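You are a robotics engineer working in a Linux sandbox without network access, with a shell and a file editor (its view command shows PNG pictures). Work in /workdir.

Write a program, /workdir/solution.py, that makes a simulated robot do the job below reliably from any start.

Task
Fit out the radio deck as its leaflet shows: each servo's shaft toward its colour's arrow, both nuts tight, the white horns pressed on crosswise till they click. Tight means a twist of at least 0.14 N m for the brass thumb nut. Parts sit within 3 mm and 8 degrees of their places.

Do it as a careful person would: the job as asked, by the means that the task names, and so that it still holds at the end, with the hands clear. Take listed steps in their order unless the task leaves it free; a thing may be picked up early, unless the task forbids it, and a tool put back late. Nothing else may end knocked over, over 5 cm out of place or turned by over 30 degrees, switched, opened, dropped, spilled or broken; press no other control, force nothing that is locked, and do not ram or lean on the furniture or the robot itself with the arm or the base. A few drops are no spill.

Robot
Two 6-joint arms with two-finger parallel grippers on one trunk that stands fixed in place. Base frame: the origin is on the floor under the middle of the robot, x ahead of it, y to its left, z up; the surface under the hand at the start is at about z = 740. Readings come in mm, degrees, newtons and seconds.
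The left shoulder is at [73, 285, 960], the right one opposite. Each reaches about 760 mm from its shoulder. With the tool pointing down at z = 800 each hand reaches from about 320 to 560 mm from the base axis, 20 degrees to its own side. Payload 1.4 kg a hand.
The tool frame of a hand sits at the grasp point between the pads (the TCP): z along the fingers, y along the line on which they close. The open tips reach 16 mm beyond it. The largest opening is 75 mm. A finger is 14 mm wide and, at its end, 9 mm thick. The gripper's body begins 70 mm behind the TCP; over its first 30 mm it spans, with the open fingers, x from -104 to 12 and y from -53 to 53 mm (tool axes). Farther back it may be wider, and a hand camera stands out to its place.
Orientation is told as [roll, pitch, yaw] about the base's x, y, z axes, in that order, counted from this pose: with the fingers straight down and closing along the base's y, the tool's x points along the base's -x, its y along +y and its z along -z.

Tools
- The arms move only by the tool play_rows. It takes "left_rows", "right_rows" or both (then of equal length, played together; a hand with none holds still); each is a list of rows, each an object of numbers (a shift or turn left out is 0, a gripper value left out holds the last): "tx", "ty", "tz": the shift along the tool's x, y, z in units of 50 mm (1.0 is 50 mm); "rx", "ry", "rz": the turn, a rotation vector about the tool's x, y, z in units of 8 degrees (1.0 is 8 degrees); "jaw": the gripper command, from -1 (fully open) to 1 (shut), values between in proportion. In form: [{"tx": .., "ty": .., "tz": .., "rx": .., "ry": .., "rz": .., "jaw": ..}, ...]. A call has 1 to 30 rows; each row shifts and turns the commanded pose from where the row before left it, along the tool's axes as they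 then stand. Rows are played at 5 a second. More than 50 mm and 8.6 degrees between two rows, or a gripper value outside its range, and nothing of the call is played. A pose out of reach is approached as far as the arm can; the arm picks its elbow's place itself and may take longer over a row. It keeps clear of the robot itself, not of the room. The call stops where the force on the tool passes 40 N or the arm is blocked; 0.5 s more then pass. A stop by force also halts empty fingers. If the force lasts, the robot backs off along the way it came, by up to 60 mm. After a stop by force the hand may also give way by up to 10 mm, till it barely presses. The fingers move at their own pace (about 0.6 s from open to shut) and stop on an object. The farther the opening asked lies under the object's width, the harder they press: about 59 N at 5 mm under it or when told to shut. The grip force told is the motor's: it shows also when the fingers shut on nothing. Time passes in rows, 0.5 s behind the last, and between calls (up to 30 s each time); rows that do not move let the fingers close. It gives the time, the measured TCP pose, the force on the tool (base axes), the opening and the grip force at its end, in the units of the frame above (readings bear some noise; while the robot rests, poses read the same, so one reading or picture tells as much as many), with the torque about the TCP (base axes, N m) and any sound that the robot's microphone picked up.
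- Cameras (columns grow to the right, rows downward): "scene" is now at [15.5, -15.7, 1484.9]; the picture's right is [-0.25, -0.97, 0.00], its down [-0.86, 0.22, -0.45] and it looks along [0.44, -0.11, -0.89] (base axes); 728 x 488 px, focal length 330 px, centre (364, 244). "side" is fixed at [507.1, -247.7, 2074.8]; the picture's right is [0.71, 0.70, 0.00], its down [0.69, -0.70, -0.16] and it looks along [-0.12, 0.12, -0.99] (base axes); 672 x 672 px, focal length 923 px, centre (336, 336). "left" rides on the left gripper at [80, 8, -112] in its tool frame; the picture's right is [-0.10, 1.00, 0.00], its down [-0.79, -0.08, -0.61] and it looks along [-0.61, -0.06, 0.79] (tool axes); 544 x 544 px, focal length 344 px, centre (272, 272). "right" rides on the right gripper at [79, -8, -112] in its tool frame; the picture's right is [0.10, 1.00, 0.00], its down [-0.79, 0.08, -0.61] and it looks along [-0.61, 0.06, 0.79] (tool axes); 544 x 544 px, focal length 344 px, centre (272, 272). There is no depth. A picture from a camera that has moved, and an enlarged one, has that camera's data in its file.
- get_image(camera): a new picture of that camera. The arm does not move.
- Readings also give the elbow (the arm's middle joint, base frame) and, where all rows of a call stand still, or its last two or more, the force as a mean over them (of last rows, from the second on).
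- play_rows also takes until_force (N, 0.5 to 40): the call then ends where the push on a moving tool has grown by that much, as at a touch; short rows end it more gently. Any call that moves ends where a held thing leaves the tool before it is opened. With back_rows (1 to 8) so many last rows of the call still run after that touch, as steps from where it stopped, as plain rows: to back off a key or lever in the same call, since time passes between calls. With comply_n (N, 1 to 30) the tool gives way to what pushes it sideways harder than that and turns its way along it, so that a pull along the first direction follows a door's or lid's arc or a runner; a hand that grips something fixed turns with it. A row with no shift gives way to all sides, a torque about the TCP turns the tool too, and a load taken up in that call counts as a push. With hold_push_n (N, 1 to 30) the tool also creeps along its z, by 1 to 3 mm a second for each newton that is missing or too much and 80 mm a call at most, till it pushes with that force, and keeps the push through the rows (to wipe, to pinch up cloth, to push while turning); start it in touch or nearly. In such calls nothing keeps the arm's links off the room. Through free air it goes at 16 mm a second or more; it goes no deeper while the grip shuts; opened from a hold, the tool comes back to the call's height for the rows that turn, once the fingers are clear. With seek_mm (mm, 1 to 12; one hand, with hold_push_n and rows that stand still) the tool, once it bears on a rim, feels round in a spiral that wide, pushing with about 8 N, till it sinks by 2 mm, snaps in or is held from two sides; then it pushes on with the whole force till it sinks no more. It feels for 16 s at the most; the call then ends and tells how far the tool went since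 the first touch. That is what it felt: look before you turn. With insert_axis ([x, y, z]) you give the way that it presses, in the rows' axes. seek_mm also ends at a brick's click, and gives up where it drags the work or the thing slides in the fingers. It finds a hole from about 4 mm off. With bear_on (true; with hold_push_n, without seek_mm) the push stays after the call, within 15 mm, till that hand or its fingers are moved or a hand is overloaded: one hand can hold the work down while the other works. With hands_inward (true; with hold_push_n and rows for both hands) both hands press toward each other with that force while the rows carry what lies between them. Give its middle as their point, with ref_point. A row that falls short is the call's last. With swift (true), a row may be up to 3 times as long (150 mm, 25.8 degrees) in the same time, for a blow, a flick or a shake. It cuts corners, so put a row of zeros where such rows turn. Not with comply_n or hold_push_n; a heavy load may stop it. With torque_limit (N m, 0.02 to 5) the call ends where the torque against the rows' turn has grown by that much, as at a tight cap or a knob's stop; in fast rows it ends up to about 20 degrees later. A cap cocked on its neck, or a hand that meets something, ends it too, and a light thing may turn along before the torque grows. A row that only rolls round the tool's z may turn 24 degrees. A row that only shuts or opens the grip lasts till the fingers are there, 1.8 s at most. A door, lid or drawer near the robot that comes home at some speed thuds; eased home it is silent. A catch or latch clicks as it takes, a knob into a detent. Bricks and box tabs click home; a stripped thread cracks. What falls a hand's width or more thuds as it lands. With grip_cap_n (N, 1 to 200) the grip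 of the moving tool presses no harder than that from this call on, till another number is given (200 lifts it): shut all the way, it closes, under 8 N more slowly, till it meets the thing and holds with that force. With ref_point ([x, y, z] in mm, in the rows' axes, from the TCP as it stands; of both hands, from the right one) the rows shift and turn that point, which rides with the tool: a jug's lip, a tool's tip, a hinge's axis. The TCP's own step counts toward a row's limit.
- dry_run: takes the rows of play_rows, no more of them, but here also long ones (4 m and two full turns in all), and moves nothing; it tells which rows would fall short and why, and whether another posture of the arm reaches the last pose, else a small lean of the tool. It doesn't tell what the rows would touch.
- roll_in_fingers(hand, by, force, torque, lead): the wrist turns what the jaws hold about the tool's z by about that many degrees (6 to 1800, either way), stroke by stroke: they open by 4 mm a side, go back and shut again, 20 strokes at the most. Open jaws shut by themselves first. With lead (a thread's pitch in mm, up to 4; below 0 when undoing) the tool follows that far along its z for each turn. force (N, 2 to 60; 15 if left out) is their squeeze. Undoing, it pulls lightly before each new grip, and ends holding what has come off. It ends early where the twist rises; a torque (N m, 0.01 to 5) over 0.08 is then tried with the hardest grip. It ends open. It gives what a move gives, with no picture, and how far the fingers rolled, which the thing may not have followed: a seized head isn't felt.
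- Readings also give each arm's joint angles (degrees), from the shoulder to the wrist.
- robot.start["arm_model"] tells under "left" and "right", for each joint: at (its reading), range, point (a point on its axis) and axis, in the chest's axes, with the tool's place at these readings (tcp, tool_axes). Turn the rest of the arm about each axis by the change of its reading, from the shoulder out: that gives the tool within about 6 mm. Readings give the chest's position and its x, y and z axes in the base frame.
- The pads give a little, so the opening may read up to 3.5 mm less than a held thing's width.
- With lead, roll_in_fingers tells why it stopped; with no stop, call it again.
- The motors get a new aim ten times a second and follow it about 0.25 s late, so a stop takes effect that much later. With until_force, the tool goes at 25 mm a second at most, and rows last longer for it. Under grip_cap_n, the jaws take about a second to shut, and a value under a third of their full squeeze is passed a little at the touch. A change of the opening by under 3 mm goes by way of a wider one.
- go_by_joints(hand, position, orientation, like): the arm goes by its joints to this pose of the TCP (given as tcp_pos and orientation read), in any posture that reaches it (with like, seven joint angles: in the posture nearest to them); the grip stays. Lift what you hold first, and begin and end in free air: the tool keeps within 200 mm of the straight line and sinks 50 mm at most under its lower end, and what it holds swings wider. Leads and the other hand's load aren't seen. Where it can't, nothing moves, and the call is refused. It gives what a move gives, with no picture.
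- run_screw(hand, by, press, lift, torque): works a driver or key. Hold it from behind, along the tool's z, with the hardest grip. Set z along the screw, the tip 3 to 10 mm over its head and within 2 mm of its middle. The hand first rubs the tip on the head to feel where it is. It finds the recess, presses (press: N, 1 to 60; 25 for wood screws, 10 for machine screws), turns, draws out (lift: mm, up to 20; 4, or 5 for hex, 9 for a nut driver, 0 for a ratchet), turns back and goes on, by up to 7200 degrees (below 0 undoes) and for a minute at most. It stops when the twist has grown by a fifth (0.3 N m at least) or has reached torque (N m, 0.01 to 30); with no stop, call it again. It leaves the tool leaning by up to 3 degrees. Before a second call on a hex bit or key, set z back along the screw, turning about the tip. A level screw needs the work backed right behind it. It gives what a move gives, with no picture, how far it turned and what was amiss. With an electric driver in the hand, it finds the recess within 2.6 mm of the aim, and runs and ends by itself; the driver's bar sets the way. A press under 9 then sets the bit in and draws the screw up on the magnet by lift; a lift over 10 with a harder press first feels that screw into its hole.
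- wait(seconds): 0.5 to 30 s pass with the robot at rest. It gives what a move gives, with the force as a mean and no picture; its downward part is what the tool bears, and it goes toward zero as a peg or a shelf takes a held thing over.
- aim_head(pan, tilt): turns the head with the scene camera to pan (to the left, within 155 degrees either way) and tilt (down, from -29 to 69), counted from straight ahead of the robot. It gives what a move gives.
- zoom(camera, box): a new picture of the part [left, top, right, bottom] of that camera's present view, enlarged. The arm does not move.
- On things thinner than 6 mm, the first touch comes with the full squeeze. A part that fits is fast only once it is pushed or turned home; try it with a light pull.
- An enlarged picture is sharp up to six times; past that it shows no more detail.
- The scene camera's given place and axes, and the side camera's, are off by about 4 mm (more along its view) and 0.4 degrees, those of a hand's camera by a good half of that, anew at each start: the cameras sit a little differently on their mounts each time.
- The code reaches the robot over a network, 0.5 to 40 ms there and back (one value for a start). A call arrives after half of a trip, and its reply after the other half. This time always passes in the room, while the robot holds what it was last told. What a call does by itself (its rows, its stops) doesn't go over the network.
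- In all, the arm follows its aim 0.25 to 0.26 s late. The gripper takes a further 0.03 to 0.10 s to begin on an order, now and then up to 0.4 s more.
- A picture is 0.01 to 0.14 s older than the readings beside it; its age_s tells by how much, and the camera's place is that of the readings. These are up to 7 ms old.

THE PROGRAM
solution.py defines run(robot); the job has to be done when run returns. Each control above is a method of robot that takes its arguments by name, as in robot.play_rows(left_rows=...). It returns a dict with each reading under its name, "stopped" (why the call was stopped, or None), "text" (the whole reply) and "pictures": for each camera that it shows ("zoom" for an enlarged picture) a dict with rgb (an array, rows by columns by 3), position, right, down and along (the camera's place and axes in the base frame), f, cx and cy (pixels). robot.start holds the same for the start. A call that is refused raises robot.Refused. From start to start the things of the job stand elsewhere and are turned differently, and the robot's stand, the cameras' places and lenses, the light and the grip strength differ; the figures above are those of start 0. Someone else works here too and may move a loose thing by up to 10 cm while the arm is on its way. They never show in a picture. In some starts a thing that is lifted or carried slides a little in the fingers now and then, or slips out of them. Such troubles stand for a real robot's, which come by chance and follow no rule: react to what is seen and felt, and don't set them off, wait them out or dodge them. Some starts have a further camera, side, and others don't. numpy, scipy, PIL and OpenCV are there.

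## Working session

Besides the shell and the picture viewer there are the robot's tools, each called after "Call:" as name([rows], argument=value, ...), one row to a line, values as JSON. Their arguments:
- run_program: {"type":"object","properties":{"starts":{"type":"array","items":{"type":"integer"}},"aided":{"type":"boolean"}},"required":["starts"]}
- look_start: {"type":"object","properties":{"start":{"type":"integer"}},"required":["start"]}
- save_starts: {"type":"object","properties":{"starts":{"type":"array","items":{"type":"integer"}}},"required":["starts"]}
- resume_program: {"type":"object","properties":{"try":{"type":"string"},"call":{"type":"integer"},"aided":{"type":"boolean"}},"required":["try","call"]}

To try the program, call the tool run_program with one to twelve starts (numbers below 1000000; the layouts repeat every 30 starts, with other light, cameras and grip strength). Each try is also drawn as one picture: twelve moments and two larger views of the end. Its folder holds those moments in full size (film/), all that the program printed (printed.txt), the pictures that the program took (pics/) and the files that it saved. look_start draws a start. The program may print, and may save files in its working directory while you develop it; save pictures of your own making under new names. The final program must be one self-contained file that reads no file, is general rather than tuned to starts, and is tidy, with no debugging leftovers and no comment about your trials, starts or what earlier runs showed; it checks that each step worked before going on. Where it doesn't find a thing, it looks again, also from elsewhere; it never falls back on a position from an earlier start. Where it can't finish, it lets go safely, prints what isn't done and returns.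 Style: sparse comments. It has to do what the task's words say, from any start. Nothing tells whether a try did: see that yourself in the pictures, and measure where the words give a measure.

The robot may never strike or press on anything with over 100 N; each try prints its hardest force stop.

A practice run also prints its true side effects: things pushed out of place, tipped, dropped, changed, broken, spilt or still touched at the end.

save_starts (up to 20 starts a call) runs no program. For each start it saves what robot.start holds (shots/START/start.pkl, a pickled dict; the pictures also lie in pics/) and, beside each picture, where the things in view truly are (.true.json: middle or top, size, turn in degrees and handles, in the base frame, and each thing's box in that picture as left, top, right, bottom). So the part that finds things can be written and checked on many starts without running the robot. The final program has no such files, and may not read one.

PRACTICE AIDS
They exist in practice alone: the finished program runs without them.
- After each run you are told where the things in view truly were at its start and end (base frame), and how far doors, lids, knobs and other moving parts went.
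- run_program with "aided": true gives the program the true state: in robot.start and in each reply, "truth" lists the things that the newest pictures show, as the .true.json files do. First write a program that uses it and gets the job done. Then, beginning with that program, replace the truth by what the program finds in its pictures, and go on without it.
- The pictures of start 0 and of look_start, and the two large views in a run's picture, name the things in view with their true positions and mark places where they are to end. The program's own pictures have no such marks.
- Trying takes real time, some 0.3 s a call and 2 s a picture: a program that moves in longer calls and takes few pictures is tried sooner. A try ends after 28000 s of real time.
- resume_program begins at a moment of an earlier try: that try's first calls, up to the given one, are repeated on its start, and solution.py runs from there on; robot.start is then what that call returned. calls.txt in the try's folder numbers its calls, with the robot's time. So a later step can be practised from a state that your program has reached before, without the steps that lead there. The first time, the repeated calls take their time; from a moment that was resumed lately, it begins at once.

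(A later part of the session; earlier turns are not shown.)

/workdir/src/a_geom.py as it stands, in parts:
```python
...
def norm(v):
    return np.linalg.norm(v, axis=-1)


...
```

Call:
run_program(starts=[220,222,224,228,235,236,238,242,243,251,257,263], aided=false)

```text
start 220: the program ran to its end; ended at 1211 s after 788 calls; force stops 0; side effects: none; picture: runs/040_start220/film.png
truly, at the start (base frame, mm): plywood deck middle [323.0, -80.0, 781.0], turned -99.0 degrees; red servo middle [261.0, -307.0, 763.0], turned 93.0 degrees; yellow servo middle [408.0, 88.0, 763.0], turned 64.0 degrees; green servo middle [477.0, -180.0, 763.0], turned -177.0 degrees; blue radio battery middle [252.0, -253.0, 752.0], turned 129.0 degrees; grey receiver middle [536.0, -323.0, 752.0], turned -177.0 degrees; black clamp strap middle [496.0, -248.0, 747.0], turned -91.0 degrees; white servo horn middle [351.0, -291.0, 745.0], turned 22.0 degrees; white servo horn middle [420.0, -299.0, 745.0], turned 105.0 degrees; white servo horn middle [439.0, -45.0, 745.0], turned -7.0 degrees; brass thumb nut middle [338.0, -337.0, 745.0], turned -156.0 degrees; brass thumb nut middle [430.0, -364.0, 745.0], turned -88.0 degrees; red nose cone middle [350.0, 240.0, 871.0], turned -90.0 degrees; broken black propeller middle [350.0, 250.0, 843.0], turned -90.0 degrees; orange propeller middle [515.0, 230.0, 771.0], turned -90.0 degrees; horn holder middle [540.0, -100.0, 748.0], turned -90.0 degrees
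truly, at the end (base frame, mm): plywood deck middle [323.0, -80.0, 781.0], turned -99.0 degrees; red servo middle [334.0, -9.0, 781.0], turned -99.0 degrees; yellow servo middle [328.0, -51.0, 781.0], turned 82.0 degrees; green servo middle [321.0, -92.0, 781.0], turned -100.0 degrees; blue radio battery middle [294.0, -144.0, 796.0], turned 81.0 degrees; grey receiver middle [331.0, -150.0, 796.0], turned 81.0 degrees; black clamp strap middle [313.0, -148.0, 815.0], turned -99.0 degrees; white servo horn middle [330.0, -94.0, 804.0], turned 81.0 degrees; white servo horn middle [318.0, -49.0, 804.0], turned 82.0 degrees; white servo horn middle [344.0, -10.0, 804.0], turned -99.0 degrees; brass thumb nut middle [360.0, -155.0, 819.0], turned -125.0 degrees; brass thumb nut middle [265.0, -140.0, 819.0], turned -156.0 degrees; red nose cone middle [350.0, 240.0, 871.0], turned -90.0 degrees
The radio deck is fitted out.

start 222: the program ran to its end; ended at 1324 s after 860 calls; force stops 0; side effects: none; picture: runs/040_start222/film.png
truly, at the start (base frame, mm): plywood deck middle [308.0, -176.0, 781.0], turned -81.0 degrees; red servo middle [437.0, -297.0, 763.0], turned -166.0 degrees; yellow servo middle [377.0, 69.0, 763.0], turned 89.0 degrees; green servo middle [440.0, -128.0, 763.0], turned -48.0 degrees; blue radio battery middle [537.0, -383.0, 752.0], turned -9.0 degrees; grey receiver middle [316.0, -391.0, 752.0], turned -168.0 degrees; black clamp strap middle [501.0, -228.0, 747.0], turned 75.0 degrees; white servo horn middle [381.0, -10.0, 745.0], turned 76.0 degrees; white servo horn middle [479.0, -307.0, 745.0], turned 97.0 degrees; white servo horn middle [454.0, -10.0, 745.0], turned -67.0 degrees; brass thumb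 nut middle [379.0, -401.0, 745.0], turned 135.0 degrees; brass thumb nut middle [521.0, -309.0, 745.0], turned 108.0 degrees; red nose cone middle [350.0, 240.0, 871.0], turned -90.0 degrees; broken black propeller middle [350.0, 250.0, 843.0], turned -90.0 degrees; horn holder middle [540.0, -100.0, 748.0], turned -90.0 degrees; orange propeller middle [515.0, 230.0, 771.0], turned -90.0 degrees
truly, at the end (base frame, mm): plywood deck middle [308.0, -176.0, 781.0], turned -81.0 degrees; red servo middle [297.0, -104.0, 781.0], turned -81.0 degrees; yellow servo middle [304.0, -147.0, 781.0], turned 99.0 degrees; green servo middle [310.0, -187.0, 781.0], turned -81.0 degrees; blue radio battery middle [300.0, -246.0, 796.0], turned -81.0 degrees; grey receiver middle [338.0, -240.0, 796.0], turned 99.0 degrees; black clamp strap middle [319.0, -244.0, 815.0], turned 99.0 degrees; white servo horn middle [294.0, -148.0, 804.0], turned 100.0 degrees; white servo horn middle [320.0, -185.0, 804.0], turned 99.0 degrees; white servo horn middle [307.0, -103.0, 804.0], turned -81.0 degrees; brass thumb nut middle [271.0, -251.0, 819.0], turned -2.0 degrees; brass thumb nut middle [366.0, -235.0, 819.0], turned 121.0 degrees; red nose cone middle [350.0, 240.0, 871.0], turned -90.0 degrees
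Setback: the strap is not where it was.
The radio deck is fitted out.

start 224: the program ran to its end; ended at 1299 s after 832 calls; force stops 0; side effects: none; picture: runs/040_start224/film.png
truly, at the start (base frame, mm): plywood deck middle [348.0, -33.0, 781.0], turned 98.0 degrees; red servo middle [513.0, -359.0, 763.0], turned -136.0 degrees; yellow servo middle [516.0, 84.0, 763.0], turned 9.0 degrees; green servo middle [448.0, -206.0, 763.0], turned -12.0 degrees; blue radio battery middle [434.0, -285.0, 752.0], turned -3.0 degrees; grey receiver middle [263.0, -329.0, 752.0], turned 78.0 degrees; black clamp strap middle [493.0, -108.0, 747.0], turned -178.0 degrees; white servo horn middle [455.0, -334.0, 745.0], turned -78.0 degrees; white servo horn middle [464.0, 94.0, 745.0], turned 178.0 degrees; white servo horn middle [507.0, -293.0, 745.0], turned 7.0 degrees; brass thumb nut middle [504.0, -248.0, 745.0], turned 136.0 degrees; brass thumb nut middle [380.0, -349.0, 745.0], turned -83.0 degrees; red nose cone middle [350.0, 240.0, 871.0], turned -90.0 degrees; broken black propeller middle [350.0, 250.0, 843.0], turned -90.0 degrees; horn holder middle [540.0, -100.0, 748.0], turned -90.0 degrees; radio deck leaflet middle [677.0, -153.0, 873.0], turned -90.0 degrees
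truly, at the end (base frame, mm): plywood deck middle [348.0, -33.0, 781.0], turned 98.0 degrees; red servo middle [358.0, -104.0, 781.0], turned 97.0 degrees; yellow servo middle [352.0, -63.0, 781.0], turned -82.0 degrees; green servo middle [346.0, -21.0, 781.0], turned 98.0 degrees; blue radio battery middle [358.0, 38.0, 796.0], turned -83.0 degrees; grey receiver middle [320.0, 32.0, 796.0], turned 98.0 degrees; black clamp strap middle [338.0, 35.0, 815.0], turned 97.0 degrees; white servo horn middle [336.0, -22.0, 804.0], turned -84.0 degrees; white servo horn middle [348.0, -105.0, 804.0], turned -83.0 degrees; white servo horn middle [361.0, -62.0, 804.0], turned -81.0 degrees; brass thumb nut middle [386.0, 41.0, 819.0], turned 53.0 degrees; brass thumb nut middle [291.0, 28.0, 819.0], turned -8.0 degrees; red nose cone middle [350.0, 240.0, 871.0], turned -90.0 degrees
Setback: the fingers did not close on the nut by the battery.
The radio deck is fitted out.

start 228: the program ran to its end; ended at 1223 s after 788 calls; force stops 0; side effects: none; picture: runs/040_start228/film.png
truly, at the start (base frame, mm): plywood deck middle [359.0, -224.0, 781.0], turned -93.0 degrees; red servo middle [473.0, 21.0, 763.0], turned -2.0 degrees; yellow servo middle [499.0, -89.0, 763.0], turned 95.0 degrees; green servo middle [408.0, -23.0, 763.0], turned -119.0 degrees; blue radio battery middle [306.0, -390.0, 752.0], turned 27.0 degrees; grey receiver middle [546.0, -434.0, 752.0], turned -151.0 degrees; black clamp strap middle [517.0, -305.0, 747.0], turned -56.0 degrees; white servo horn middle [529.0, -213.0, 745.0], turned -55.0 degrees; white servo horn middle [518.0, -140.0, 745.0], turned 94.0 degrees; white servo horn middle [477.0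, -218.0, 745.0], turned 32.0 degrees; brass thumb nut middle [465.0, -408.0, 745.0], turned -97.0 degrees; brass thumb nut middle [392.0, -415.0, 745.0], turned -25.0 degrees; red nose cone middle [400.0, 190.0, 871.0], turned -90.0 degrees; broken black propeller middle [400.0, 200.0, 843.0], turned -90.0 degrees; orange propeller middle [565.0, 180.0, 771.0], turned -90.0 degrees; propeller holder middle [565.0, 180.0, 759.0], turned -90.0 degrees
truly, at the end (base frame, mm): plywood deck middle [359.0, -224.0, 781.0], turned -93.0 degrees; red servo middle [363.0, -152.0, 781.0], turned -93.0 degrees; yellow servo middle [360.0, -193.0, 781.0], turned 87.0 degrees; green servo middle [358.0, -235.0, 781.0], turned -93.0 degrees; blue radio battery middle [336.0, -290.0, 796.0], turned 87.0 degrees; grey receiver middle [374.0, -292.0, 796.0], turned 87.0 degrees; black clamp strap middle [356.0, -292.0, 815.0], turned -93.0 degrees; white servo horn middle [350.0, -192.0, 804.0], turned -91.0 degrees; white servo horn middle [373.0, -152.0, 804.0], turned 88.0 degrees; white servo horn middle [368.0, -236.0, 804.0], turned 88.0 degrees; brass thumb nut middle [307.0, -289.0, 819.0], turned 114.0 degrees; brass thumb nut middle [403.0, -294.0, 819.0], turned -11.0 degrees
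The radio deck is fitted out.

start 235: the program ran to its end; ended at 1311 s after 891 calls; force stops 0; side effects: none; picture: runs/040_start235/film.png
truly, at the start (base frame, mm): plywood deck middle [351.0, -185.0, 781.0], turned -89.0 degrees; red servo middle [422.0, -425.0, 763.0], turned -103.0 degrees; yellow servo middle [426.0, -27.0, 763.0], turned 8.0 degrees; green servo middle [523.0, -369.0, 763.0], turned 42.0 degrees; blue radio battery middle [411.0, -365.0, 752.0], turned -5.0 degrees; grey receiver middle [588.0, -439.0, 752.0], turned -25.0 degrees; black clamp strap middle [519.0, -288.0, 747.0], turned -68.0 degrees; white servo horn middle [467.0, -373.0, 745.0], turned -82.0 degrees; white servo horn middle [530.0, 9.0, 745.0], turned 116.0 degrees; white servo horn middle [470.0, -128.0, 745.0], turned -52.0 degrees; brass thumb nut middle [533.0, -115.0, 745.0], turned 135.0 degrees; brass thumb nut middle [343.0, -419.0, 745.0], turned 133.0 degrees; red nose cone middle [400.0, 190.0, 871.0], turned -90.0 degrees; broken black propeller middle [400.0, 200.0, 843.0], turned -90.0 degrees; orange propeller middle [565.0, 180.0, 771.0], turned -90.0 degrees; propeller holder middle [565.0, 180.0, 759.0], turned -90.0 degrees
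truly, at the end (base frame, mm): plywood deck middle [351.0, -185.0, 781.0], turned -89.0 degrees; red servo middle [350.0, -113.0, 781.0], turned -90.0 degrees; yellow servo middle [351.0, -155.0, 781.0], turned 91.0 degrees; green servo middle [351.0, -198.0, 781.0], turned -90.0 degrees; blue radio battery middle [332.0, -253.0, 796.0], turned 91.0 degrees; grey receiver middle [371.0, -253.0, 796.0], turned 91.0 degrees; black clamp strap middle [351.0, -253.0, 815.0], turned -89.0 degrees; white servo horn middle [341.0, -155.0, 804.0], turned -88.0 degrees; white servo horn middle [360.0, -113.0, 804.0], turned 91.0 degrees; white servo horn middle [361.0, -197.0, 804.0], turned -89.0 degrees; brass thumb nut middle [303.0, -254.0, 819.0], turned 133.0 degrees; brass thumb nut middle [399.0, -252.0, 819.0], turned 151.0 degrees
Setback: there is less room at the receiver than it seemed.
Setback: there is less room at the nut than it seemed.
The radio deck is fitted out.

start 236: the program ran to its end; ended at 1242 s after 780 calls; force stops 0; side effects: none; picture: runs/040_start236/film.png
truly, at the start (base frame, mm): plywood deck middle [325.0, -220.0, 781.0], turned -90.0 degrees; red servo middle [333.0, -1.0, 763.0], turned 23.0 degrees; yellow servo middle [446.0, -71.0, 763.0], turned -63.0 degrees; green servo middle [446.0, 34.0, 763.0], turned 129.0 degrees; blue radio battery middle [456.0, -363.0, 752.0], turned -125.0 degrees; grey receiver middle [459.0, -137.0, 752.0], turned -2.0 degrees; black clamp strap middle [486.0, -312.0, 747.0], turned -91.0 degrees; white servo horn middle [434.0, -213.0, 745.0], turned 155.0 degrees; white servo horn middle [507.0, -289.0, 745.0], turned -36.0 degrees; white servo horn middle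 [329.0, -394.0, 745.0], turned 78.0 degrees; brass thumb nut middle [488.0, -241.0, 745.0], turned 5.0 degrees; brass thumb nut middle [373.0, -447.0, 745.0], turned 156.0 degrees; red nose cone middle [350.0, 190.0, 871.0], turned -90.0 degrees; broken black propeller middle [350.0, 200.0, 843.0], turned -90.0 degrees; orange propeller middle [515.0, 180.0, 771.0], turned -90.0 degrees; horn holder middle [540.0, -150.0, 748.0], turned -90.0 degrees
truly, at the end (base frame, mm): plywood deck middle [325.0, -220.0, 781.0], turned -90.0 degrees; red servo middle [325.0, -148.0, 781.0], turned -90.0 degrees; yellow servo middle [325.0, -190.0, 781.0], turned 90.0 degrees; green servo middle [325.0, -232.0, 781.0], turned -90.0 degrees; blue radio battery middle [306.0, -288.0, 796.0], turned -90.0 degrees; grey receiver middle [345.0, -288.0, 796.0], turned -90.0 degrees; black clamp strap middle [326.0, -289.0, 815.0], turned -90.0 degrees; white servo horn middle [315.0, -190.0, 804.0], turned 91.0 degrees; white servo horn middle [335.0, -148.0, 804.0], turned -89.0 degrees; white servo horn middle [335.0, -232.0, 804.0], turned 90.0 degrees; brass thumb nut middle [373.0, -288.0, 819.0], turned 39.0 degrees; brass thumb nut middle [277.0, -288.0, 819.0], turned 49.0 degrees
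The radio deck is fitted out.

start 238: the program ran to its end; ended at 1220 s after 835 calls; force stops 0; side effects: none; picture: runs/040_start238/film.png
truly, at the start (base frame, mm): plywood deck middle [404.0, -158.0, 781.0], turned -100.0 degrees; red servo middle [379.0, 46.0, 763.0], turned -164.0 degrees; yellow servo middle [584.0, 21.0, 763.0], turned 105.0 degrees; green servo middle [449.0, 8.0, 763.0], turned 128.0 degrees; blue radio battery middle [353.0, -388.0, 752.0], turned -51.0 degrees; grey receiver middle [527.0, -152.0, 752.0], turned 84.0 degrees; black clamp strap middle [458.0, -373.0, 747.0], turned -141.0 degrees; white servo horn middle [540.0, -258.0, 745.0], turned 144.0 degrees; white servo horn middle [615.0, -287.0, 745.0], turned -75.0 degrees; white servo horn middle [553.0, -86.0, 745.0], turned -79.0 degrees; brass thumb nut middle [644.0, -375.0, 745.0], turned -139.0 degrees; brass thumb nut middle [338.0, -311.0, 745.0], turned 155.0 degrees; red nose cone middle [450.0, 240.0, 871.0], turned -90.0 degrees; broken black propeller middle [450.0, 250.0, 843.0], turned -90.0 degrees; horn holder middle [640.0, -100.0, 748.0], turned -90.0 degrees
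truly, at the end (base frame, mm): plywood deck middle [404.0, -158.0, 781.0], turned -100.0 degrees; red servo middle [416.0, -87.0, 781.0], turned -100.0 degrees; yellow servo middle [409.0, -128.0, 781.0], turned 80.0 degrees; green servo middle [402.0, -170.0, 781.0], turned -99.0 degrees; blue radio battery middle [373.0, -222.0, 796.0], turned -100.0 degrees; grey receiver middle [411.0, -229.0, 796.0], turned 80.0 degrees; black clamp strap middle [393.0, -226.0, 815.0], turned -99.0 degrees; white servo horn middle [412.0, -171.0, 804.0], turned 80.0 degrees; white servo horn middle [399.0, -127.0, 804.0], turned -100.0 degrees; white servo horn middle [426.0, -89.0, 804.0], turned -99.0 degrees; brass thumb nut middle [345.0, -217.0, 819.0], turned 131.0 degrees; brass thumb nut middle [440.0, -233.0, 819.0], turned 166.0 degrees
The radio deck is fitted out.

start 242: the program ran to its end; ended at 1330 s after 883 calls; force stops 0; side effects: none; picture: runs/040_start242/film.png
truly, at the start (base frame, mm): plywood deck middle [325.0, -170.0, 781.0], turned -90.0 degrees; red servo middle [347.0, 59.0, 763.0], turned 114.0 degrees; yellow servo middle [338.0, 126.0, 763.0], turned -152.0 degrees; green servo middle [480.0, -37.0, 763.0], turned 160.0 degrees; blue radio battery middle [515.0, -293.0, 752.0], turned 71.0 degrees; grey receiver middle [323.0, -331.0, 752.0], turned -20.0 degrees; black clamp strap middle [426.0, -360.0, 747.0], turned 169.0 degrees; white servo horn middle [535.0, 92.0, 745.0], turned 16.0 degrees; white servo horn middle [454.0, -200.0, 745.0], turned 43.0 degrees; white servo horn middle [390.0, -20.0, 745.0], turned 162.0 degrees; brass thumb nut middle [246.0, -346.0, 745.0], turned -125.0 degrees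; brass thumb nut middle [446.0, -140.0, 745.0], turned -19.0 degrees; red nose cone middle [350.0, 240.0, 871.0], turned -90.0 degrees; broken black propeller middle [350.0, 250.0, 843.0], turned -90.0 degrees; horn holder middle [540.0, -100.0, 748.0], turned -90.0 degrees; orange propeller middle [515.0, 230.0, 771.0], turned -90.0 degrees
truly, at the end (base frame, mm): plywood deck middle [325.0, -170.0, 781.0], turned -90.0 degrees; red servo middle [326.0, -99.0, 781.0], turned -90.0 degrees; yellow servo middle [326.0, -140.0, 781.0], turned 90.0 degrees; green servo middle [325.0, -182.0, 781.0], turned -90.0 degrees; blue radio battery middle [307.0, -239.0, 796.0], turned 90.0 degrees; grey receiver middle [344.0, -238.0, 796.0], turned 90.0 degrees; black clamp strap middle [326.0, -239.0, 815.0], turned 90.0 degrees; white servo horn middle [336.0, -99.0, 804.0], turned 89.0 degrees; white servo horn middle [335.0, -182.0, 804.0], turned 89.0 degrees; white servo horn middle [316.0, -140.0, 804.0], turned 92.0 degrees; brass thumb nut middle [277.0, -238.0, 819.0], turned 119.0 degrees; brass thumb nut middle [373.0, -238.0, 819.0], turned -132.0 degrees; red nose cone middle [350.0, 240.0, 871.0], turned -90.0 degrees
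Setback: the nut is not where it was.
The radio deck is fitted out.

start 243: the program ran to its end; ended at 1306 s after 875 calls; force stops 0; side effects: none; picture: runs/040_start243/film.png
truly, at the start (base frame, mm): plywood deck middle [270.0, -184.0, 781.0], turned -90.0 degrees; red servo middle [429.0, -228.0, 763.0], turned -91.0 degrees; yellow servo middle [279.0, -374.0, 763.0], turned -123.0 degrees; green servo middle [368.0, -11.0, 763.0], turned -108.0 degrees; blue radio battery middle [190.0, -377.0, 752.0], turned 63.0 degrees; grey receiver middle [307.0, -432.0, 752.0], turned 20.0 degrees; black clamp strap middle [429.0, -288.0, 747.0], turned -94.0 degrees; white servo horn middle [492.0, -386.0, 745.0], turned -14.0 degrees; white servo horn middle [492.0, -433.0, 745.0], turned -101.0 degrees; white servo horn middle [395.0, -127.0, 745.0], turned -54.0 degrees; brass thumb nut middle [418.0, -371.0, 745.0], turned 161.0 degrees; brass thumb nut middle [450.0, -426.0, 745.0], turned -62.0 degrees; red nose cone middle [300.0, 190.0, 871.0], turned -90.0 degrees; broken black propeller middle [300.0, 200.0, 843.0], turned -90.0 degrees; horn holder middle [490.0, -150.0, 748.0], turned -90.0 degrees; orange propeller middle [465.0, 180.0, 771.0], turned -90.0 degrees
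truly, at the end (base frame, mm): plywood deck middle [270.0, -184.0, 781.0], turned -91.0 degrees; red servo middle [270.0, -112.0, 781.0], turned -91.0 degrees; yellow servo middle [271.0, -154.0, 781.0], turned 89.0 degrees; green servo middle [270.0, -197.0, 781.0], turned -90.0 degrees; blue radio battery middle [251.0, -252.0, 796.0], turned 89.0 degrees; grey receiver middle [289.0, -253.0, 796.0], turned -91.0 degrees; black clamp strap middle [270.0, -252.0, 815.0], turned -90.0 degrees; white servo horn middle [261.0, -154.0, 804.0], turned 89.0 degrees; white servo horn middle [280.0, -112.0, 804.0], turned 90.0 degrees; white servo horn middle [280.0, -197.0, 804.0], turned -90.0 degrees; brass thumb nut middle [317.0, -253.0, 819.0], turned -169.0 degrees; brass thumb nut middle [221.0, -252.0, 819.0], turned -139.0 degrees; red nose cone middle [300.0, 190.0, 871.0], turned -90.0 degrees; broken black propeller middle [300.0, 200.0, 843.0], turned -90.0 degrees
Setback: the right arm was stopped on its way.
The radio deck is fitted out.

start 251: the program ran to its end; ended at 1304 s after 883 calls; force stops 0; side effects: none; picture: runs/040_start251/film.png
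truly, at the start (base frame, mm): plywood deck middle [276.0, -30.0, 781.0], turned -93.0 degrees; red servo middle [403.0, 33.0, 763.0], turned 143.0 degrees; yellow servo middle [377.0, -263.0, 763.0], turned 173.0 degrees; green servo middle [244.0, -364.0, 763.0], turned -145.0 degrees; blue radio battery middle [348.0, -343.0, 752.0], turned -32.0 degrees; grey receiver middle [329.0, -458.0, 752.0], turned -33.0 degrees; black clamp strap middle [235.0, -243.0, 747.0], turned -113.0 degrees; white servo horn middle [322.0, -248.0, 745.0], turned -117.0 degrees; white servo horn middle [483.0, -460.0, 745.0], turned 30.0 degrees; white servo horn middle [475.0, -322.0, 745.0], turned 97.0 degrees; brass thumb nut middle [390.0, -199.0, 745.0], turned 110.0 degrees; brass thumb nut middle [433.0, -388.0, 745.0], turned 163.0 degrees; red nose cone middle [300.0, 190.0, 871.0], turned -90.0 degrees; broken black propeller middle [300.0, 200.0, 843.0], turned -90.0 degrees; horn holder middle [490.0, -150.0, 748.0], turned -90.0 degrees; orange propeller middle [465.0, 180.0, 771.0], turned -90.0 degrees
truly, at the end (base frame, mm): plywood deck middle [276.0, -30.0, 781.0], turned -94.0 degrees; red servo middle [281.0, 42.0, 781.0], turned -94.0 degrees; yellow servo middle [278.0, 0.0, 781.0], turned 86.0 degrees; green servo middle [276.0, -41.0, 781.0], turned -94.0 degrees; blue radio battery middle [252.0, -96.0, 796.0], turned -94.0 degrees; grey receiver middle [290.0, -98.0, 796.0], turned 86.0 degrees; black clamp strap middle [271.0, -98.0, 815.0], turned -93.0 degrees; white servo horn middle [286.0, -42.0, 804.0], turned -93.0 degrees; white servo horn middle [291.0, 41.0, 804.0], turned 86.0 degrees; white servo horn middle [268.0, 1.0, 804.0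], turned 87.0 degrees; brass thumb nut middle [320.0, -101.0, 819.0], turned 138.0 degrees; brass thumb nut middle [224.0, -95.0, 819.0], turned 119.0 degrees
Setback: the fingers do not get down beside the horn.
Setback: the fingers do not get down beside the horn.
Setback: the horn is not in the fingers as it was.
The radio deck is fitted out.

start 257: the program ran to its end; ended at 1570 s after 1048 calls; force stops 0; side effects: none; picture: runs/040_start257/film.png
truly, at the start (base frame, mm): plywood deck middle [475.0, -320.0, 781.0], turned -90.0 degrees; red servo middle [648.0, -490.0, 763.0], turned 145.0 degrees; yellow servo middle [689.0, -97.0, 763.0], turned -122.0 degrees; green servo middle [370.0, -393.0, 763.0], turned -174.0 degrees; blue radio battery middle [423.0, -488.0, 752.0], turned 95.0 degrees; grey receiver middle [527.0, -487.0, 752.0], turned 127.0 degrees; black clamp strap middle [480.0, -69.0, 747.0], turned 159.0 degrees; white servo horn middle [614.0, -226.0, 745.0], turned -87.0 degrees; white servo horn middle [590.0, -298.0, 745.0], turned -56.0 degrees; white servo horn middle [532.0, -572.0, 745.0], turned -124.0 degrees; brass thumb nut middle [673.0, -414.0, 745.0], turned -103.0 degrees; brass thumb nut middle [600.0, -404.0, 745.0], turned 92.0 degrees; red nose cone middle [500.0, 90.0, 871.0], turned -90.0 degrees; broken black propeller middle [500.0, 100.0, 843.0], turned -90.0 degrees
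truly, at the end (base frame, mm): plywood deck middle [475.0, -320.0, 781.0], turned -90.0 degrees; red servo middle [475.0, -249.0, 781.0], turned -90.0 degrees; yellow servo middle [476.0, -291.0, 781.0], turned 90.0 degrees; green servo middle [475.0, -332.0, 781.0], turned -90.0 degrees; blue radio battery middle [456.0, -388.0, 796.0], turned 90.0 degrees; grey receiver middle [494.0, -388.0, 796.0], turned 90.0 degrees; black clamp strap middle [475.0, -389.0, 815.0], turned 90.0 degrees; white servo horn middle [466.0, -291.0, 804.0], turned 89.0 degrees; white servo horn middle [485.0, -332.0, 804.0], turned 89.0 degrees; white servo horn middle [485.0, -249.0, 804.0], turned -91.0 degrees; brass thumb nut middle [427.0, -388.0, 819.0], turned 3.0 degrees; brass thumb nut middle [523.0, -388.0, 819.0], turned 8.0 degrees
Setback: there is less room at the nut than it seemed.
Setback: there is less room at the nut than it seemed.
Setback: there is less room at the nut than it seemed.
Setback: the horn is not where it was.
The radio deck is fitted out.

start 263: the program ran to its end; ended at 1811 s after 1433 calls; force stops 0; side effects: none; picture: runs/040_start263/film.png
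truly, at the start (base frame, mm): plywood deck middle [245.0, -259.0, 781.0], turned -93.0 degrees; red servo middle [353.0, -93.0, 763.0], turned -169.0 degrees; yellow servo middle [375.0, -386.0, 763.0], turned 168.0 degrees; green servo middle [409.0, -38.0, 763.0], turned -6.0 degrees; blue radio battery middle [200.0, -470.0, 752.0], turned -168.0 degrees; grey receiver middle [424.0, -487.0, 752.0], turned 133.0 degrees; black clamp strap middle [392.0, -281.0, 747.0], turned 101.0 degrees; white servo horn middle [397.0, -213.0, 745.0], turned 70.0 degrees; white servo horn middle [365.0, -468.0, 745.0], turned 100.0 degrees; white servo horn middle [420.0, -342.0, 745.0], turned -66.0 degrees; brass thumb nut middle [248.0, -406.0, 745.0], turned -21.0 degrees; brass thumb nut middle [442.0, -422.0, 745.0], turned 94.0 degrees; red nose cone middle [300.0, 140.0, 871.0], turned -90.0 degrees; broken black propeller middle [300.0, 150.0, 843.0], turned -90.0 degrees; orange propeller middle [465.0, 130.0, 771.0], turned -90.0 degrees; propeller holder middle [465.0, 130.0, 759.0], turned -90.0 degrees
truly, at the end (base frame, mm): plywood deck middle [245.0, -259.0, 781.0], turned -93.0 degrees; red servo middle [249.0, -188.0, 781.0], turned -93.0 degrees; yellow servo middle [246.0, -229.0, 781.0], turned 88.0 degrees; green servo middle [245.0, -271.0, 781.0], turned -92.0 degrees; blue radio battery middle [222.0, -327.0, 796.0], turned -93.0 degrees; grey receiver middle [261.0, -327.0, 796.0], turned 87.0 degrees; black clamp strap middle [241.0, -328.0, 815.0], turned 87.0 degrees; white servo horn middle [236.0, -228.0, 804.0], turned 87.0 degrees; white servo horn middle [259.0, -188.0, 804.0], turned 87.0 degrees; white servo horn middle [255.0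, -271.0, 804.0], turned -93.0 degrees; brass thumb nut middle [290.0, -329.0, 819.0], turned 49.0 degrees; brass thumb nut middle [194.0, -325.0, 819.0], turned 3.0 degrees
The radio deck is fitted out.
```

```bash
cd /workdir; ls runs/040_start220; head -c 1500 runs/040_start220/printed.txt; echo; head -20 runs/040_start220/calls.txt; echo ...; sed -n 500,520p runs/040_start220/calls.txt; cat dev/wr.py; cat dev/nuts.py; ls dev
```

```text
calls.txt
film
film.png
pics
printed.txt
solution.py
The radio deck is fitted out.

1 0.2 s get_image
2 5.5 s play_rows
3 6.2 s play_rows
4 6.9 s go_by_joints
5 7.6 s go_by_joints
6 10.8 s play_rows
7 11.6 s play_rows
8 11.6 s zoom
9 11.7 s get_image
10 14.8 s play_rows
11 15.5 s play_rows
12 15.5 s get_image
13 18.4 s play_rows
14 19.1 s play_rows
15 19.1 s get_image
16 22.6 s play_rows
17 23.3 s play_rows
18 23.3 s get_image
19 26.2 s play_rows
20 26.9 s play_rows
...
500 740.2 s play_rows
501 748.8 s play_rows
502 749.9 s play_rows
503 750.6 s play_rows
504 751.6 s play_rows
505 758.2 s play_rows
506 762.3 s play_rows
507 763.0 s play_rows
508 763.8 s play_rows
509 764.5 s go_by_joints
510 764.5 s zoom
511 765.4 s play_rows
512 766.1 s play_rows
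513 766.8 s play_rows
514 767.6 s play_rows
515 769.2 s play_rows
516 778.6 s play_rows
517 779.8 s play_rows
518 780.5 s play_rows
519 781.4 s play_rows
520 788.1 s play_rows
import sys,re,glob,numpy as np
for f in sorted(glob.glob(f'/workdir/runs/{sys.argv[1]}_start*/log.txt')):
    out=[]; seq=[]
    for l in open(f):
        if '== strokes' in l: out.append('|')
        m=re.match(r"(\d+) +wrench (\S+) \[([^\]]*)\]",l)
        if m: seq.append('%.2f'%float(m[2])); lead=float(m[3].split()[5])
        if ' stroke ' in l and seq: out.append(('%s' if 'True True' in l else '(%s)')%(' '.join(seq[-4:])+' @%.1f'%lead)); seq=[]
    print(f.split('/')[-2][4:],*out)
import sys,re
for run in sys.argv[1:]:
    out=[]
    for l in open(f'/workdir/runs/{run}/log.txt'):
        c=l.split()[0]
        if 'fitted nut' in l: out.append('%s:%s'%(c,re.findall(r'-?[\d.]+',l[l.index('['):])[2]))
        elif '== strokes' in l: out.append('\n  ['+' '.join(l.split()[3:5])+']')
        elif l.split()[1:2]==['stroke'] and 'row' in l: out.append('(%s row %s %s)'%('careful' if l.split()[2]=='True' else 'fast',re.search(r'row (\d+)',l)[1],'T' if 'torque' in l else l.split(':')[-1][:30].strip()))
        elif 'TROUBLE' in l and 'nut' in l: out.append('!'+l[l.index('TROUBLE')+12:].strip()[:30])
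    print(run,' '.join(out))
base0.py
bundle.py
dbg.py
dv.py
e1.py
e10.py
e11.py
e12.py
e13.py
e14.py
e2.py
e20.py
e21.py
e3.py
e4.py
e5.py
e6.py
e7.py
e8.py
e9.py
ed.py
ev.sh
final.sh
go.py
gr.py
ins.py
known.py
lg.sh
mk.sh
mkknown.py
nutin.py
nuts.py
plot.py
replay.py
t1.py
t10.py
t11.py
t12.py
t13.py
t14.py
t15.py
t16.py
t17.py
t18.py
t19.py
t2.py
t20.py
t21.py
t22.py
t23.py
t24.py
t25.py
t26.py
t27.py
t28.py
t29.py
t3.py
t30.py
t31.py
t32.py
t33.py
t34.py
t35.py
t36.py
t37.py
t38.py
t38d.py
t39.py
t4.py
t40.py
t41.py
t42.py
t43.py
t44.py
t45.py
t46.py
t5.py
t6.py
t7.py
t8.py
t9.py
truth.py
util.py
wr.py
```

View /workdir/runs/040_start263/film.png

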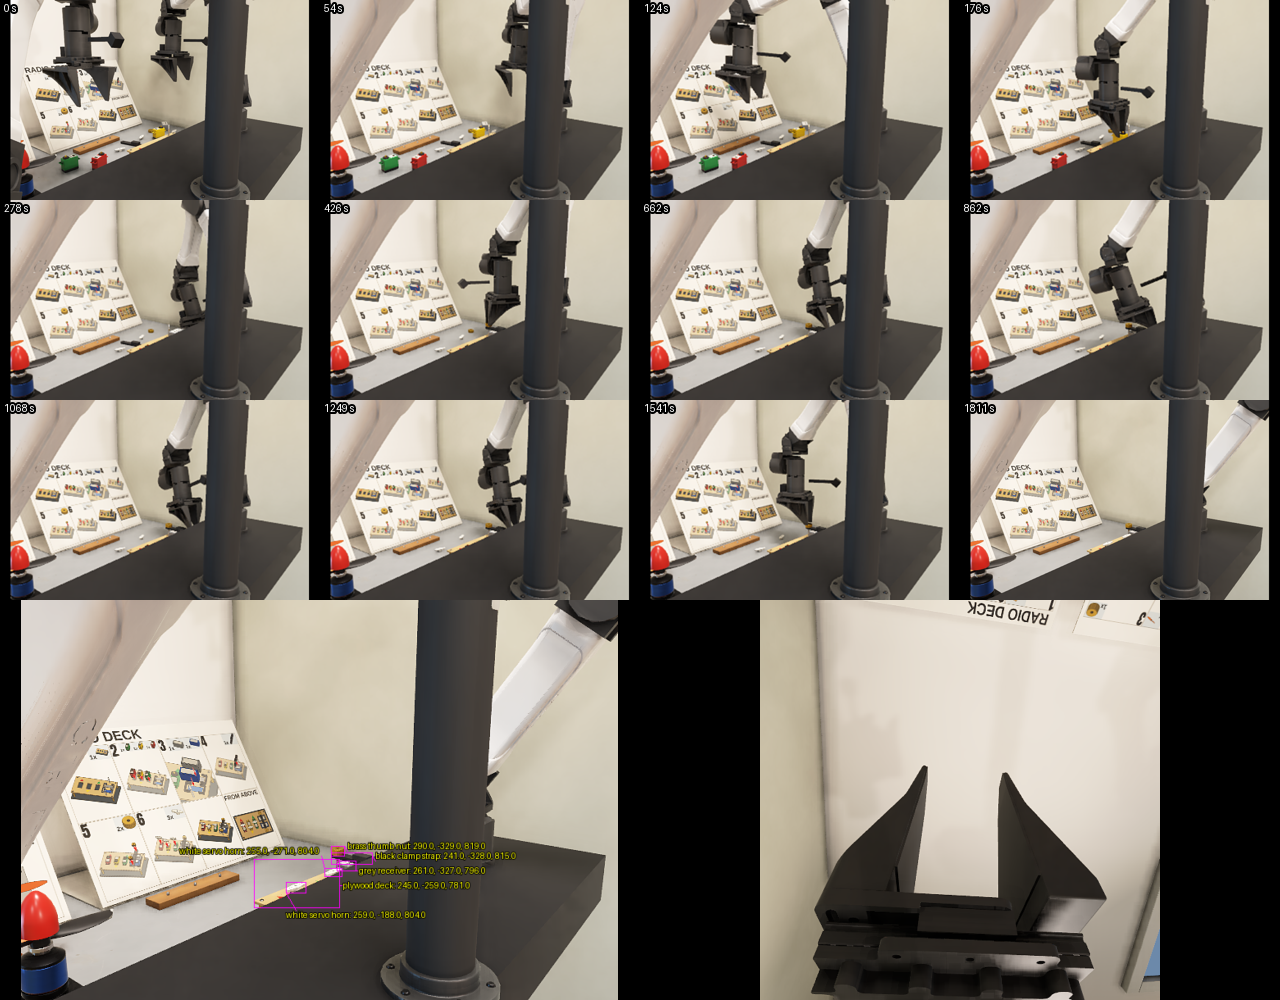

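```bash
cd /workdir && cat > dev/t47.py <<'E'
import numpy as np
# deck, red, yellow, green, battery, receiver, strap, 3 horns, 2 nuts  (x, y, z, yaw) as reported at the end of run 040
R={
220:[(323,-80,781,-99),(334,-9,781,-99),(328,-51,781,82),(321,-92,781,-100),(294,-144,796,81),(331,-150,796,81),(313,-148,815,-99),(330,-94,804,81),(318,-49,804,82),(344,-10,804,-99),(360,-155,819,0),(265,-140,819,0)],
222:[(308,-176,781,-81),(297,-104,781,-81),(304,-147,781,99),(310,-187,781,-81),(300,-246,796,-81),(338,-240,796,99),(319,-244,815,99),(294,-148,804,100),(320,-185,804,99),(307,-103,804,-81),(271,-251,819,0),(366,-235,819,0)],
224:[(348,-33,781,98),(358,-104,781,97),(352,-63,781,-82),(346,-21,781,98),(358,38,796,-83),(320,32,796,98),(338,35,815,97),(336,-22,804,-84),(348,-105,804,-83),(361,-62,804,-81),(386,41,819,0),(291,28,819,0)],
228:[(359,-224,781,-93),(363,-152,781,-93),(360,-193,781,87),(358,-235,781,-93),(336,-290,796,87),(374,-292,796,87),(356,-292,815,-93),(350,-192,804,-91),(373,-152,804,88),(368,-236,804,88),(307,-289,819,0),(403,-294,819,0)],
235:[(351,-185,781,-89),(350,-113,781,-90),(351,-155,781,91),(351,-198,781,-90),(332,-253,796,91),(371,-253,796,91),(351,-253,815,-89),(341,-155,804,-88),(360,-113,804,91),(361,-197,804,-89),(303,-254,819,0),(399,-252,819,0)],
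236:[(325,-220,781,-90),(325,-148,781,-90),(325,-190,781,90),(325,-232,781,-90),(306,-288,796,-90),(345,-288,796,-90),(326,-289,815,-90),(315,-190,804,91),(335,-148,804,-89),(335,-232,804,90),(373,-288,819,0),(277,-288,819,0)],
238:[(404,-158,781,-100),(416,-87,781,-100),(409,-128,781,80),(402,-170,781,-99),(373,-222,796,-100),(411,-229,796,80),(393,-226,815,-99),(412,-171,804,80),(399,-127,804,-100),(426,-89,804,-99),(345,-217,819,0),(440,-233,819,0)],
242:[(325,-170,781,-90),(326,-99,781,-90),(326,-140,781,90),(325,-182,781,-90),(307,-239,796,90),(344,-238,796,90),(326,-239,815,90),(336,-99,804,89),(335,-182,804,89),(316,-140,804,92),(277,-238,819,0),(373,-238,819,0)],
243:[(270,-184,781,-91),(270,-112,781,-91),(271,-154,781,89),(270,-197,781,-90),(251,-252,796,89),(289,-253,796,-91),(270,-252,815,-90),(261,-154,804,89),(280,-112,804,90),(280,-197,804,-90),(317,-253,819,0),(221,-252,819,0)],
251:[(276,-30,781,-94),(281,42,781,-94),(278,0,781,86),(276,-41,781,-94),(252,-96,796,-94),(290,-98,796,86),(271,-98,815,-93),(286,-42,804,-93),(291,41,804,86),(268,1,804,87),(320,-101,819,0),(224,-95,819,0)],
257:[(475,-320,781,-90),(475,-249,781,-90),(476,-291,781,90),(475,-332,781,-90),(456,-388,796,90),(494,-388,796,90),(475,-389,815,90),(466,-291,804,89),(485,-332,804,89),(485,-249,804,-91),(427,-388,819,0),(523,-388,819,0)],
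263:[(245,-259,781,-93),(249,-188,781,-93),(246,-229,781,88),(245,-271,781,-92),(222,-327,796,-93),(261,-327,796,87),(241,-328,815,87),(236,-228,804,87),(259,-188,804,87),(255,-271,804,-93),(290,-329,819,0),(194,-325,819,0)]}
G=[([(-72,0)],0,360),([(-30,0)],180,360),([(12,0)],0,360),([(68,-19)],0,180),([(68,19)],0,180),([(68,0)],0,180)]+[([(12,10),(-30,-10),(-72,10)],0,180)]*3+[([(68,48),(68,-48)],0,None)]*2
for s,(D,*P) in R.items():
    a=np.radians(D[3]); M=np.array([[np.cos(a),np.sin(a)],[-np.sin(a),np.cos(a)]]); mm=[];dg=[];used=set()
    for p,(g,y,per) in zip(P,G):
        q=M@np.subtract(p[:2],D[:2]); d=np.linalg.norm(q-np.array(g),axis=1); mm.append(d.min()); used.add(g[d.argmin()])
        if per: dg.append(abs((p[3]-D[3]-y+per/2)%per-per/2))
    print(s,'places filled',len(used),'worst %.1f mm %.0f deg'%(max(mm),max(dg)),sorted({p[2] for p in P}))
E
python dev/t47.py; python dev/wr.py 039; ls runs/040_start263/pics | tail -8; ls runs/040_start251/pics | tail -6
```

```text
220 places filled 11 worst 1.2 mm 1 deg [781, 796, 804, 815, 819]
222 places filled 11 worst 1.3 mm 1 deg [781, 796, 804, 815, 819]
224 places filled 11 worst 1.3 mm 2 deg [781, 796, 804, 815, 819]
228 places filled 11 worst 1.6 mm 2 deg [781, 796, 804, 815, 819]
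235 places filled 11 worst 1.2 mm 1 deg [781, 796, 804, 815, 819]
236 places filled 11 worst 1.4 mm 1 deg [781, 796, 804, 815, 819]
238 places filled 11 worst 1.3 mm 1 deg [781, 796, 804, 815, 819]
242 places filled 11 worst 1.4 mm 2 deg [781, 796, 804, 815, 819]
243 places filled 11 worst 1.4 mm 1 deg [781, 796, 804, 815, 819]
251 places filled 11 worst 1.3 mm 1 deg [781, 796, 804, 815, 819]
257 places filled 11 worst 1.4 mm 1 deg [781, 796, 804, 815, 819]
263 places filled 11 worst 1.2 mm 1 deg [781, 796, 804, 815, 819]
start181 | | (0.22 0.31 0.20 0.27 @2.3) 0.07 0.19 0.36 0.33 @2.6 | (0.17 0.14 0.23 0.18 @2.0) 0.49 0.54 @3.1 | 0.16 0.15 0.21 0.47 @2.6
start185 | | 0.34 0.43 @2.3 | 0.32 0.28 0.34 0.37 @2.3 | 0.36 0.51 @3.3
start187 | | 0.24 0.25 0.39 0.38 @2.3 | 0.13 0.20 0.31 0.37 @2.7 | 0.11 0.24 0.33 0.38 @2.9
start189 | | 0.12 0.23 0.33 0.44 @2.7 | 0.16 0.23 0.32 0.51 @3.2 | 0.04 0.23 0.24 0.48 @2.6
start196 | | 0.26 0.20 0.32 0.40 @2.3 | (0.19 0.20 0.22 0.15 @1.8) 0.24 0.18 0.37 0.36 @3.1 | 0.08 0.21 0.35 0.42 @2.7
start200 | | (0.20 0.26 0.21 0.16 @2.6) 0.38 0.30 @2.8 | 0.05 0.13 0.25 0.45 @2.3 | 0.42 0.54 @3.6
start202 | | 0.22 0.33 0.51 @2.5 | 0.25 0.25 0.30 0.40 @2.7 | 0.20 0.28 0.40 @2.6
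start204 | | 0.27 0.29 0.40 @3.5 | (0.21 0.22 0.23 0.21 @1.6) 0.19 0.30 0.33 0.55 @3.5 | 0.33 0.45 @3.0
start207 | | 0.40 0.38 @2.2 | 0.11 0.25 0.28 0.50 @2.9 | 0.33 0.43 @3.1
start210 | | 0.24 0.43 @2.4 | 0.27 0.28 0.28 0.41 @2.5 | 0.47 0.56 @2.8
start216 | | 0.35 0.30 @2.4 | 0.24 0.32 0.34 @3.1 | 0.28 0.40 @2.5
start218 | | 0.36 0.36 @2.2 | 0.21 0.24 0.46 @2.2 | 0.31 0.29 0.34 0.34 @3.1
943_zoom.json
943_zoom.png
956_zoom.json
956_zoom.png
968_zoom.json
968_zoom.png
997_zoom.json
997_zoom.png
922_zoom.json
922_zoom.png
926_zoom.json
926_zoom.png
939_zoom.json
939_zoom.png
```

```bash
cd /workdir && python - <<'E'
import glob,os,cv2,numpy as np
tiles=[]
for d in sorted(glob.glob('runs/040_start*')):
    f=max(glob.glob(d+'/pics/*.png'),key=lambda p:int(os.path.basename(p).split('_')[0]))
    im=cv2.resize(cv2.imread(f),(330,330)); cv2.putText(im,d[-3:],(5,20),0,0.7,(0,255,255),2); tiles.append(im)
cv2.imwrite('last040.png',np.vstack([np.hstack(tiles[i:i+4]) for i in (0,4,8)]))
E
cmp solution.py runs/040_start220/solution.py && echo same; cat runs/040_start251/printed.txt; cat runs/040_start243/printed.txt; grep -iv "play_rows$\|go_by_joints$\|zoom$\|get_image$" runs/040_start243/calls.txt | head
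```

```text
same
Setback: the fingers do not get down beside the horn.
Setback: the fingers do not get down beside the horn.
Setback: the horn is not in the fingers as it was.
The radio deck is fitted out.
Setback: the right arm was stopped on its way.
The radio deck is fitted out.
458 646.6 s dry_run
459 646.7 s dry_run
460 646.7 s dry_run
461 646.7 s dry_run
718 1144.0 s dry_run
719 1144.0 s dry_run
720 1144.0 s dry_run
721 1144.1 s dry_run
```

View /workdir/last040.png

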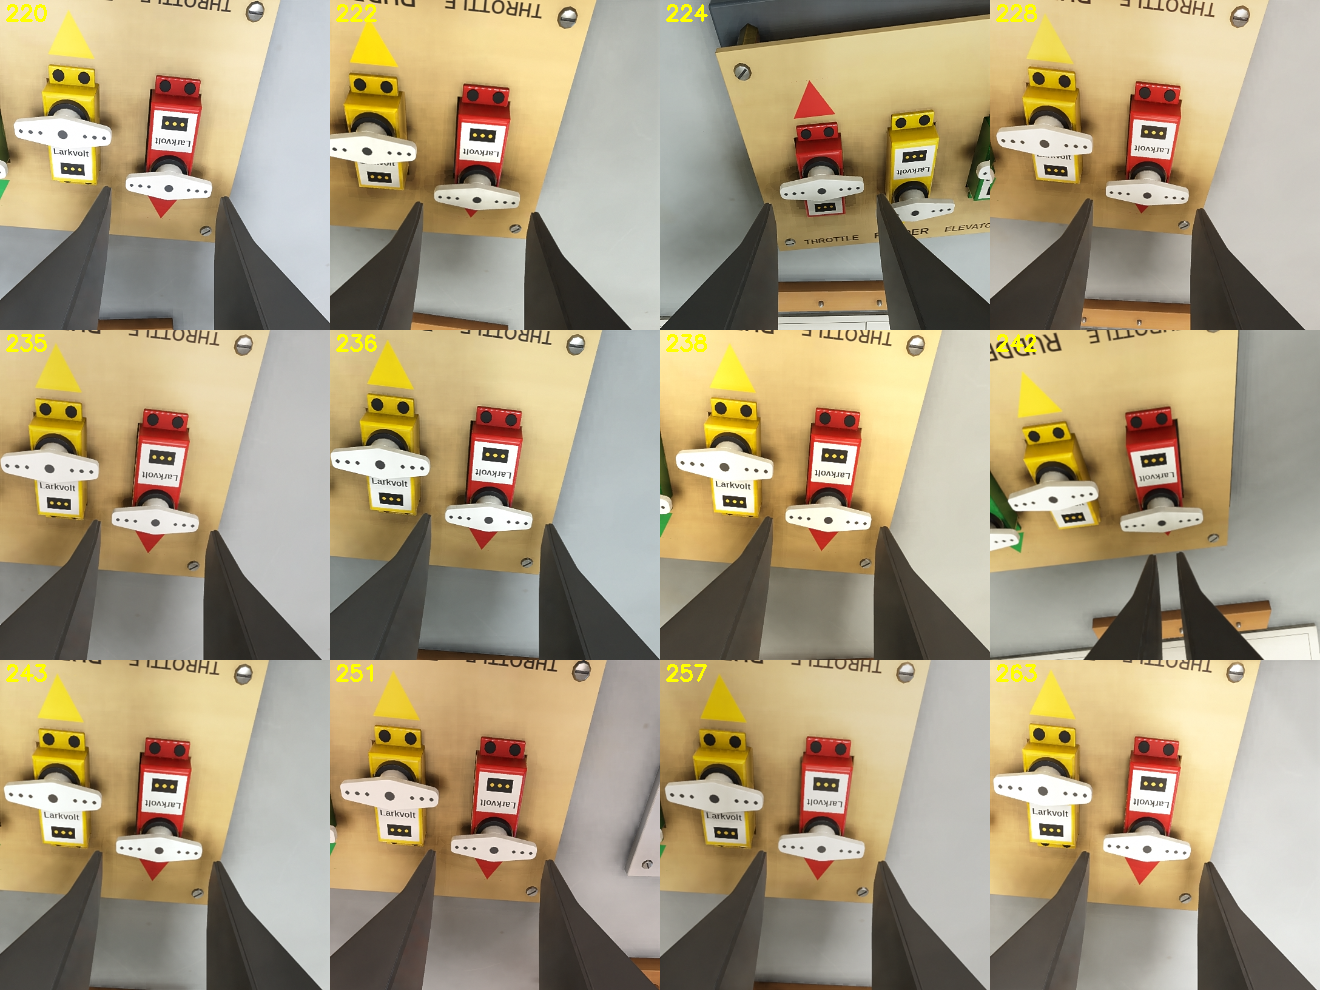

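```bash
cd /workdir && python - <<'E'
import glob,os,cv2,numpy as np
def mont(d,sel,out,n=8,s=200):
    fs=sorted(glob.glob(d+'/pics/*.png'),key=lambda p:int(os.path.basename(p).split('_')[0]))
    print(len(fs)); fs=fs[sel]; tiles=[]
    for f in fs:
        im=cv2.resize(cv2.imread(f),(s,s)); cv2.putText(im,os.path.basename(f).split('_')[0],(5,18),0,0.6,(0,0,255),2); tiles.append(im)
    tiles+=[0*tiles[0]]*(-len(tiles)%n)
    cv2.imwrite(out,np.vstack([np.hstack(tiles[i:i+n]) for i in range(0,len(tiles),n)]))
mont('runs/040_start251',slice(-40,None),'m251.png')
mont('runs/040_start224',slice(-84,-20),'m224.png',s=170)
E
```

```text
135
133
```

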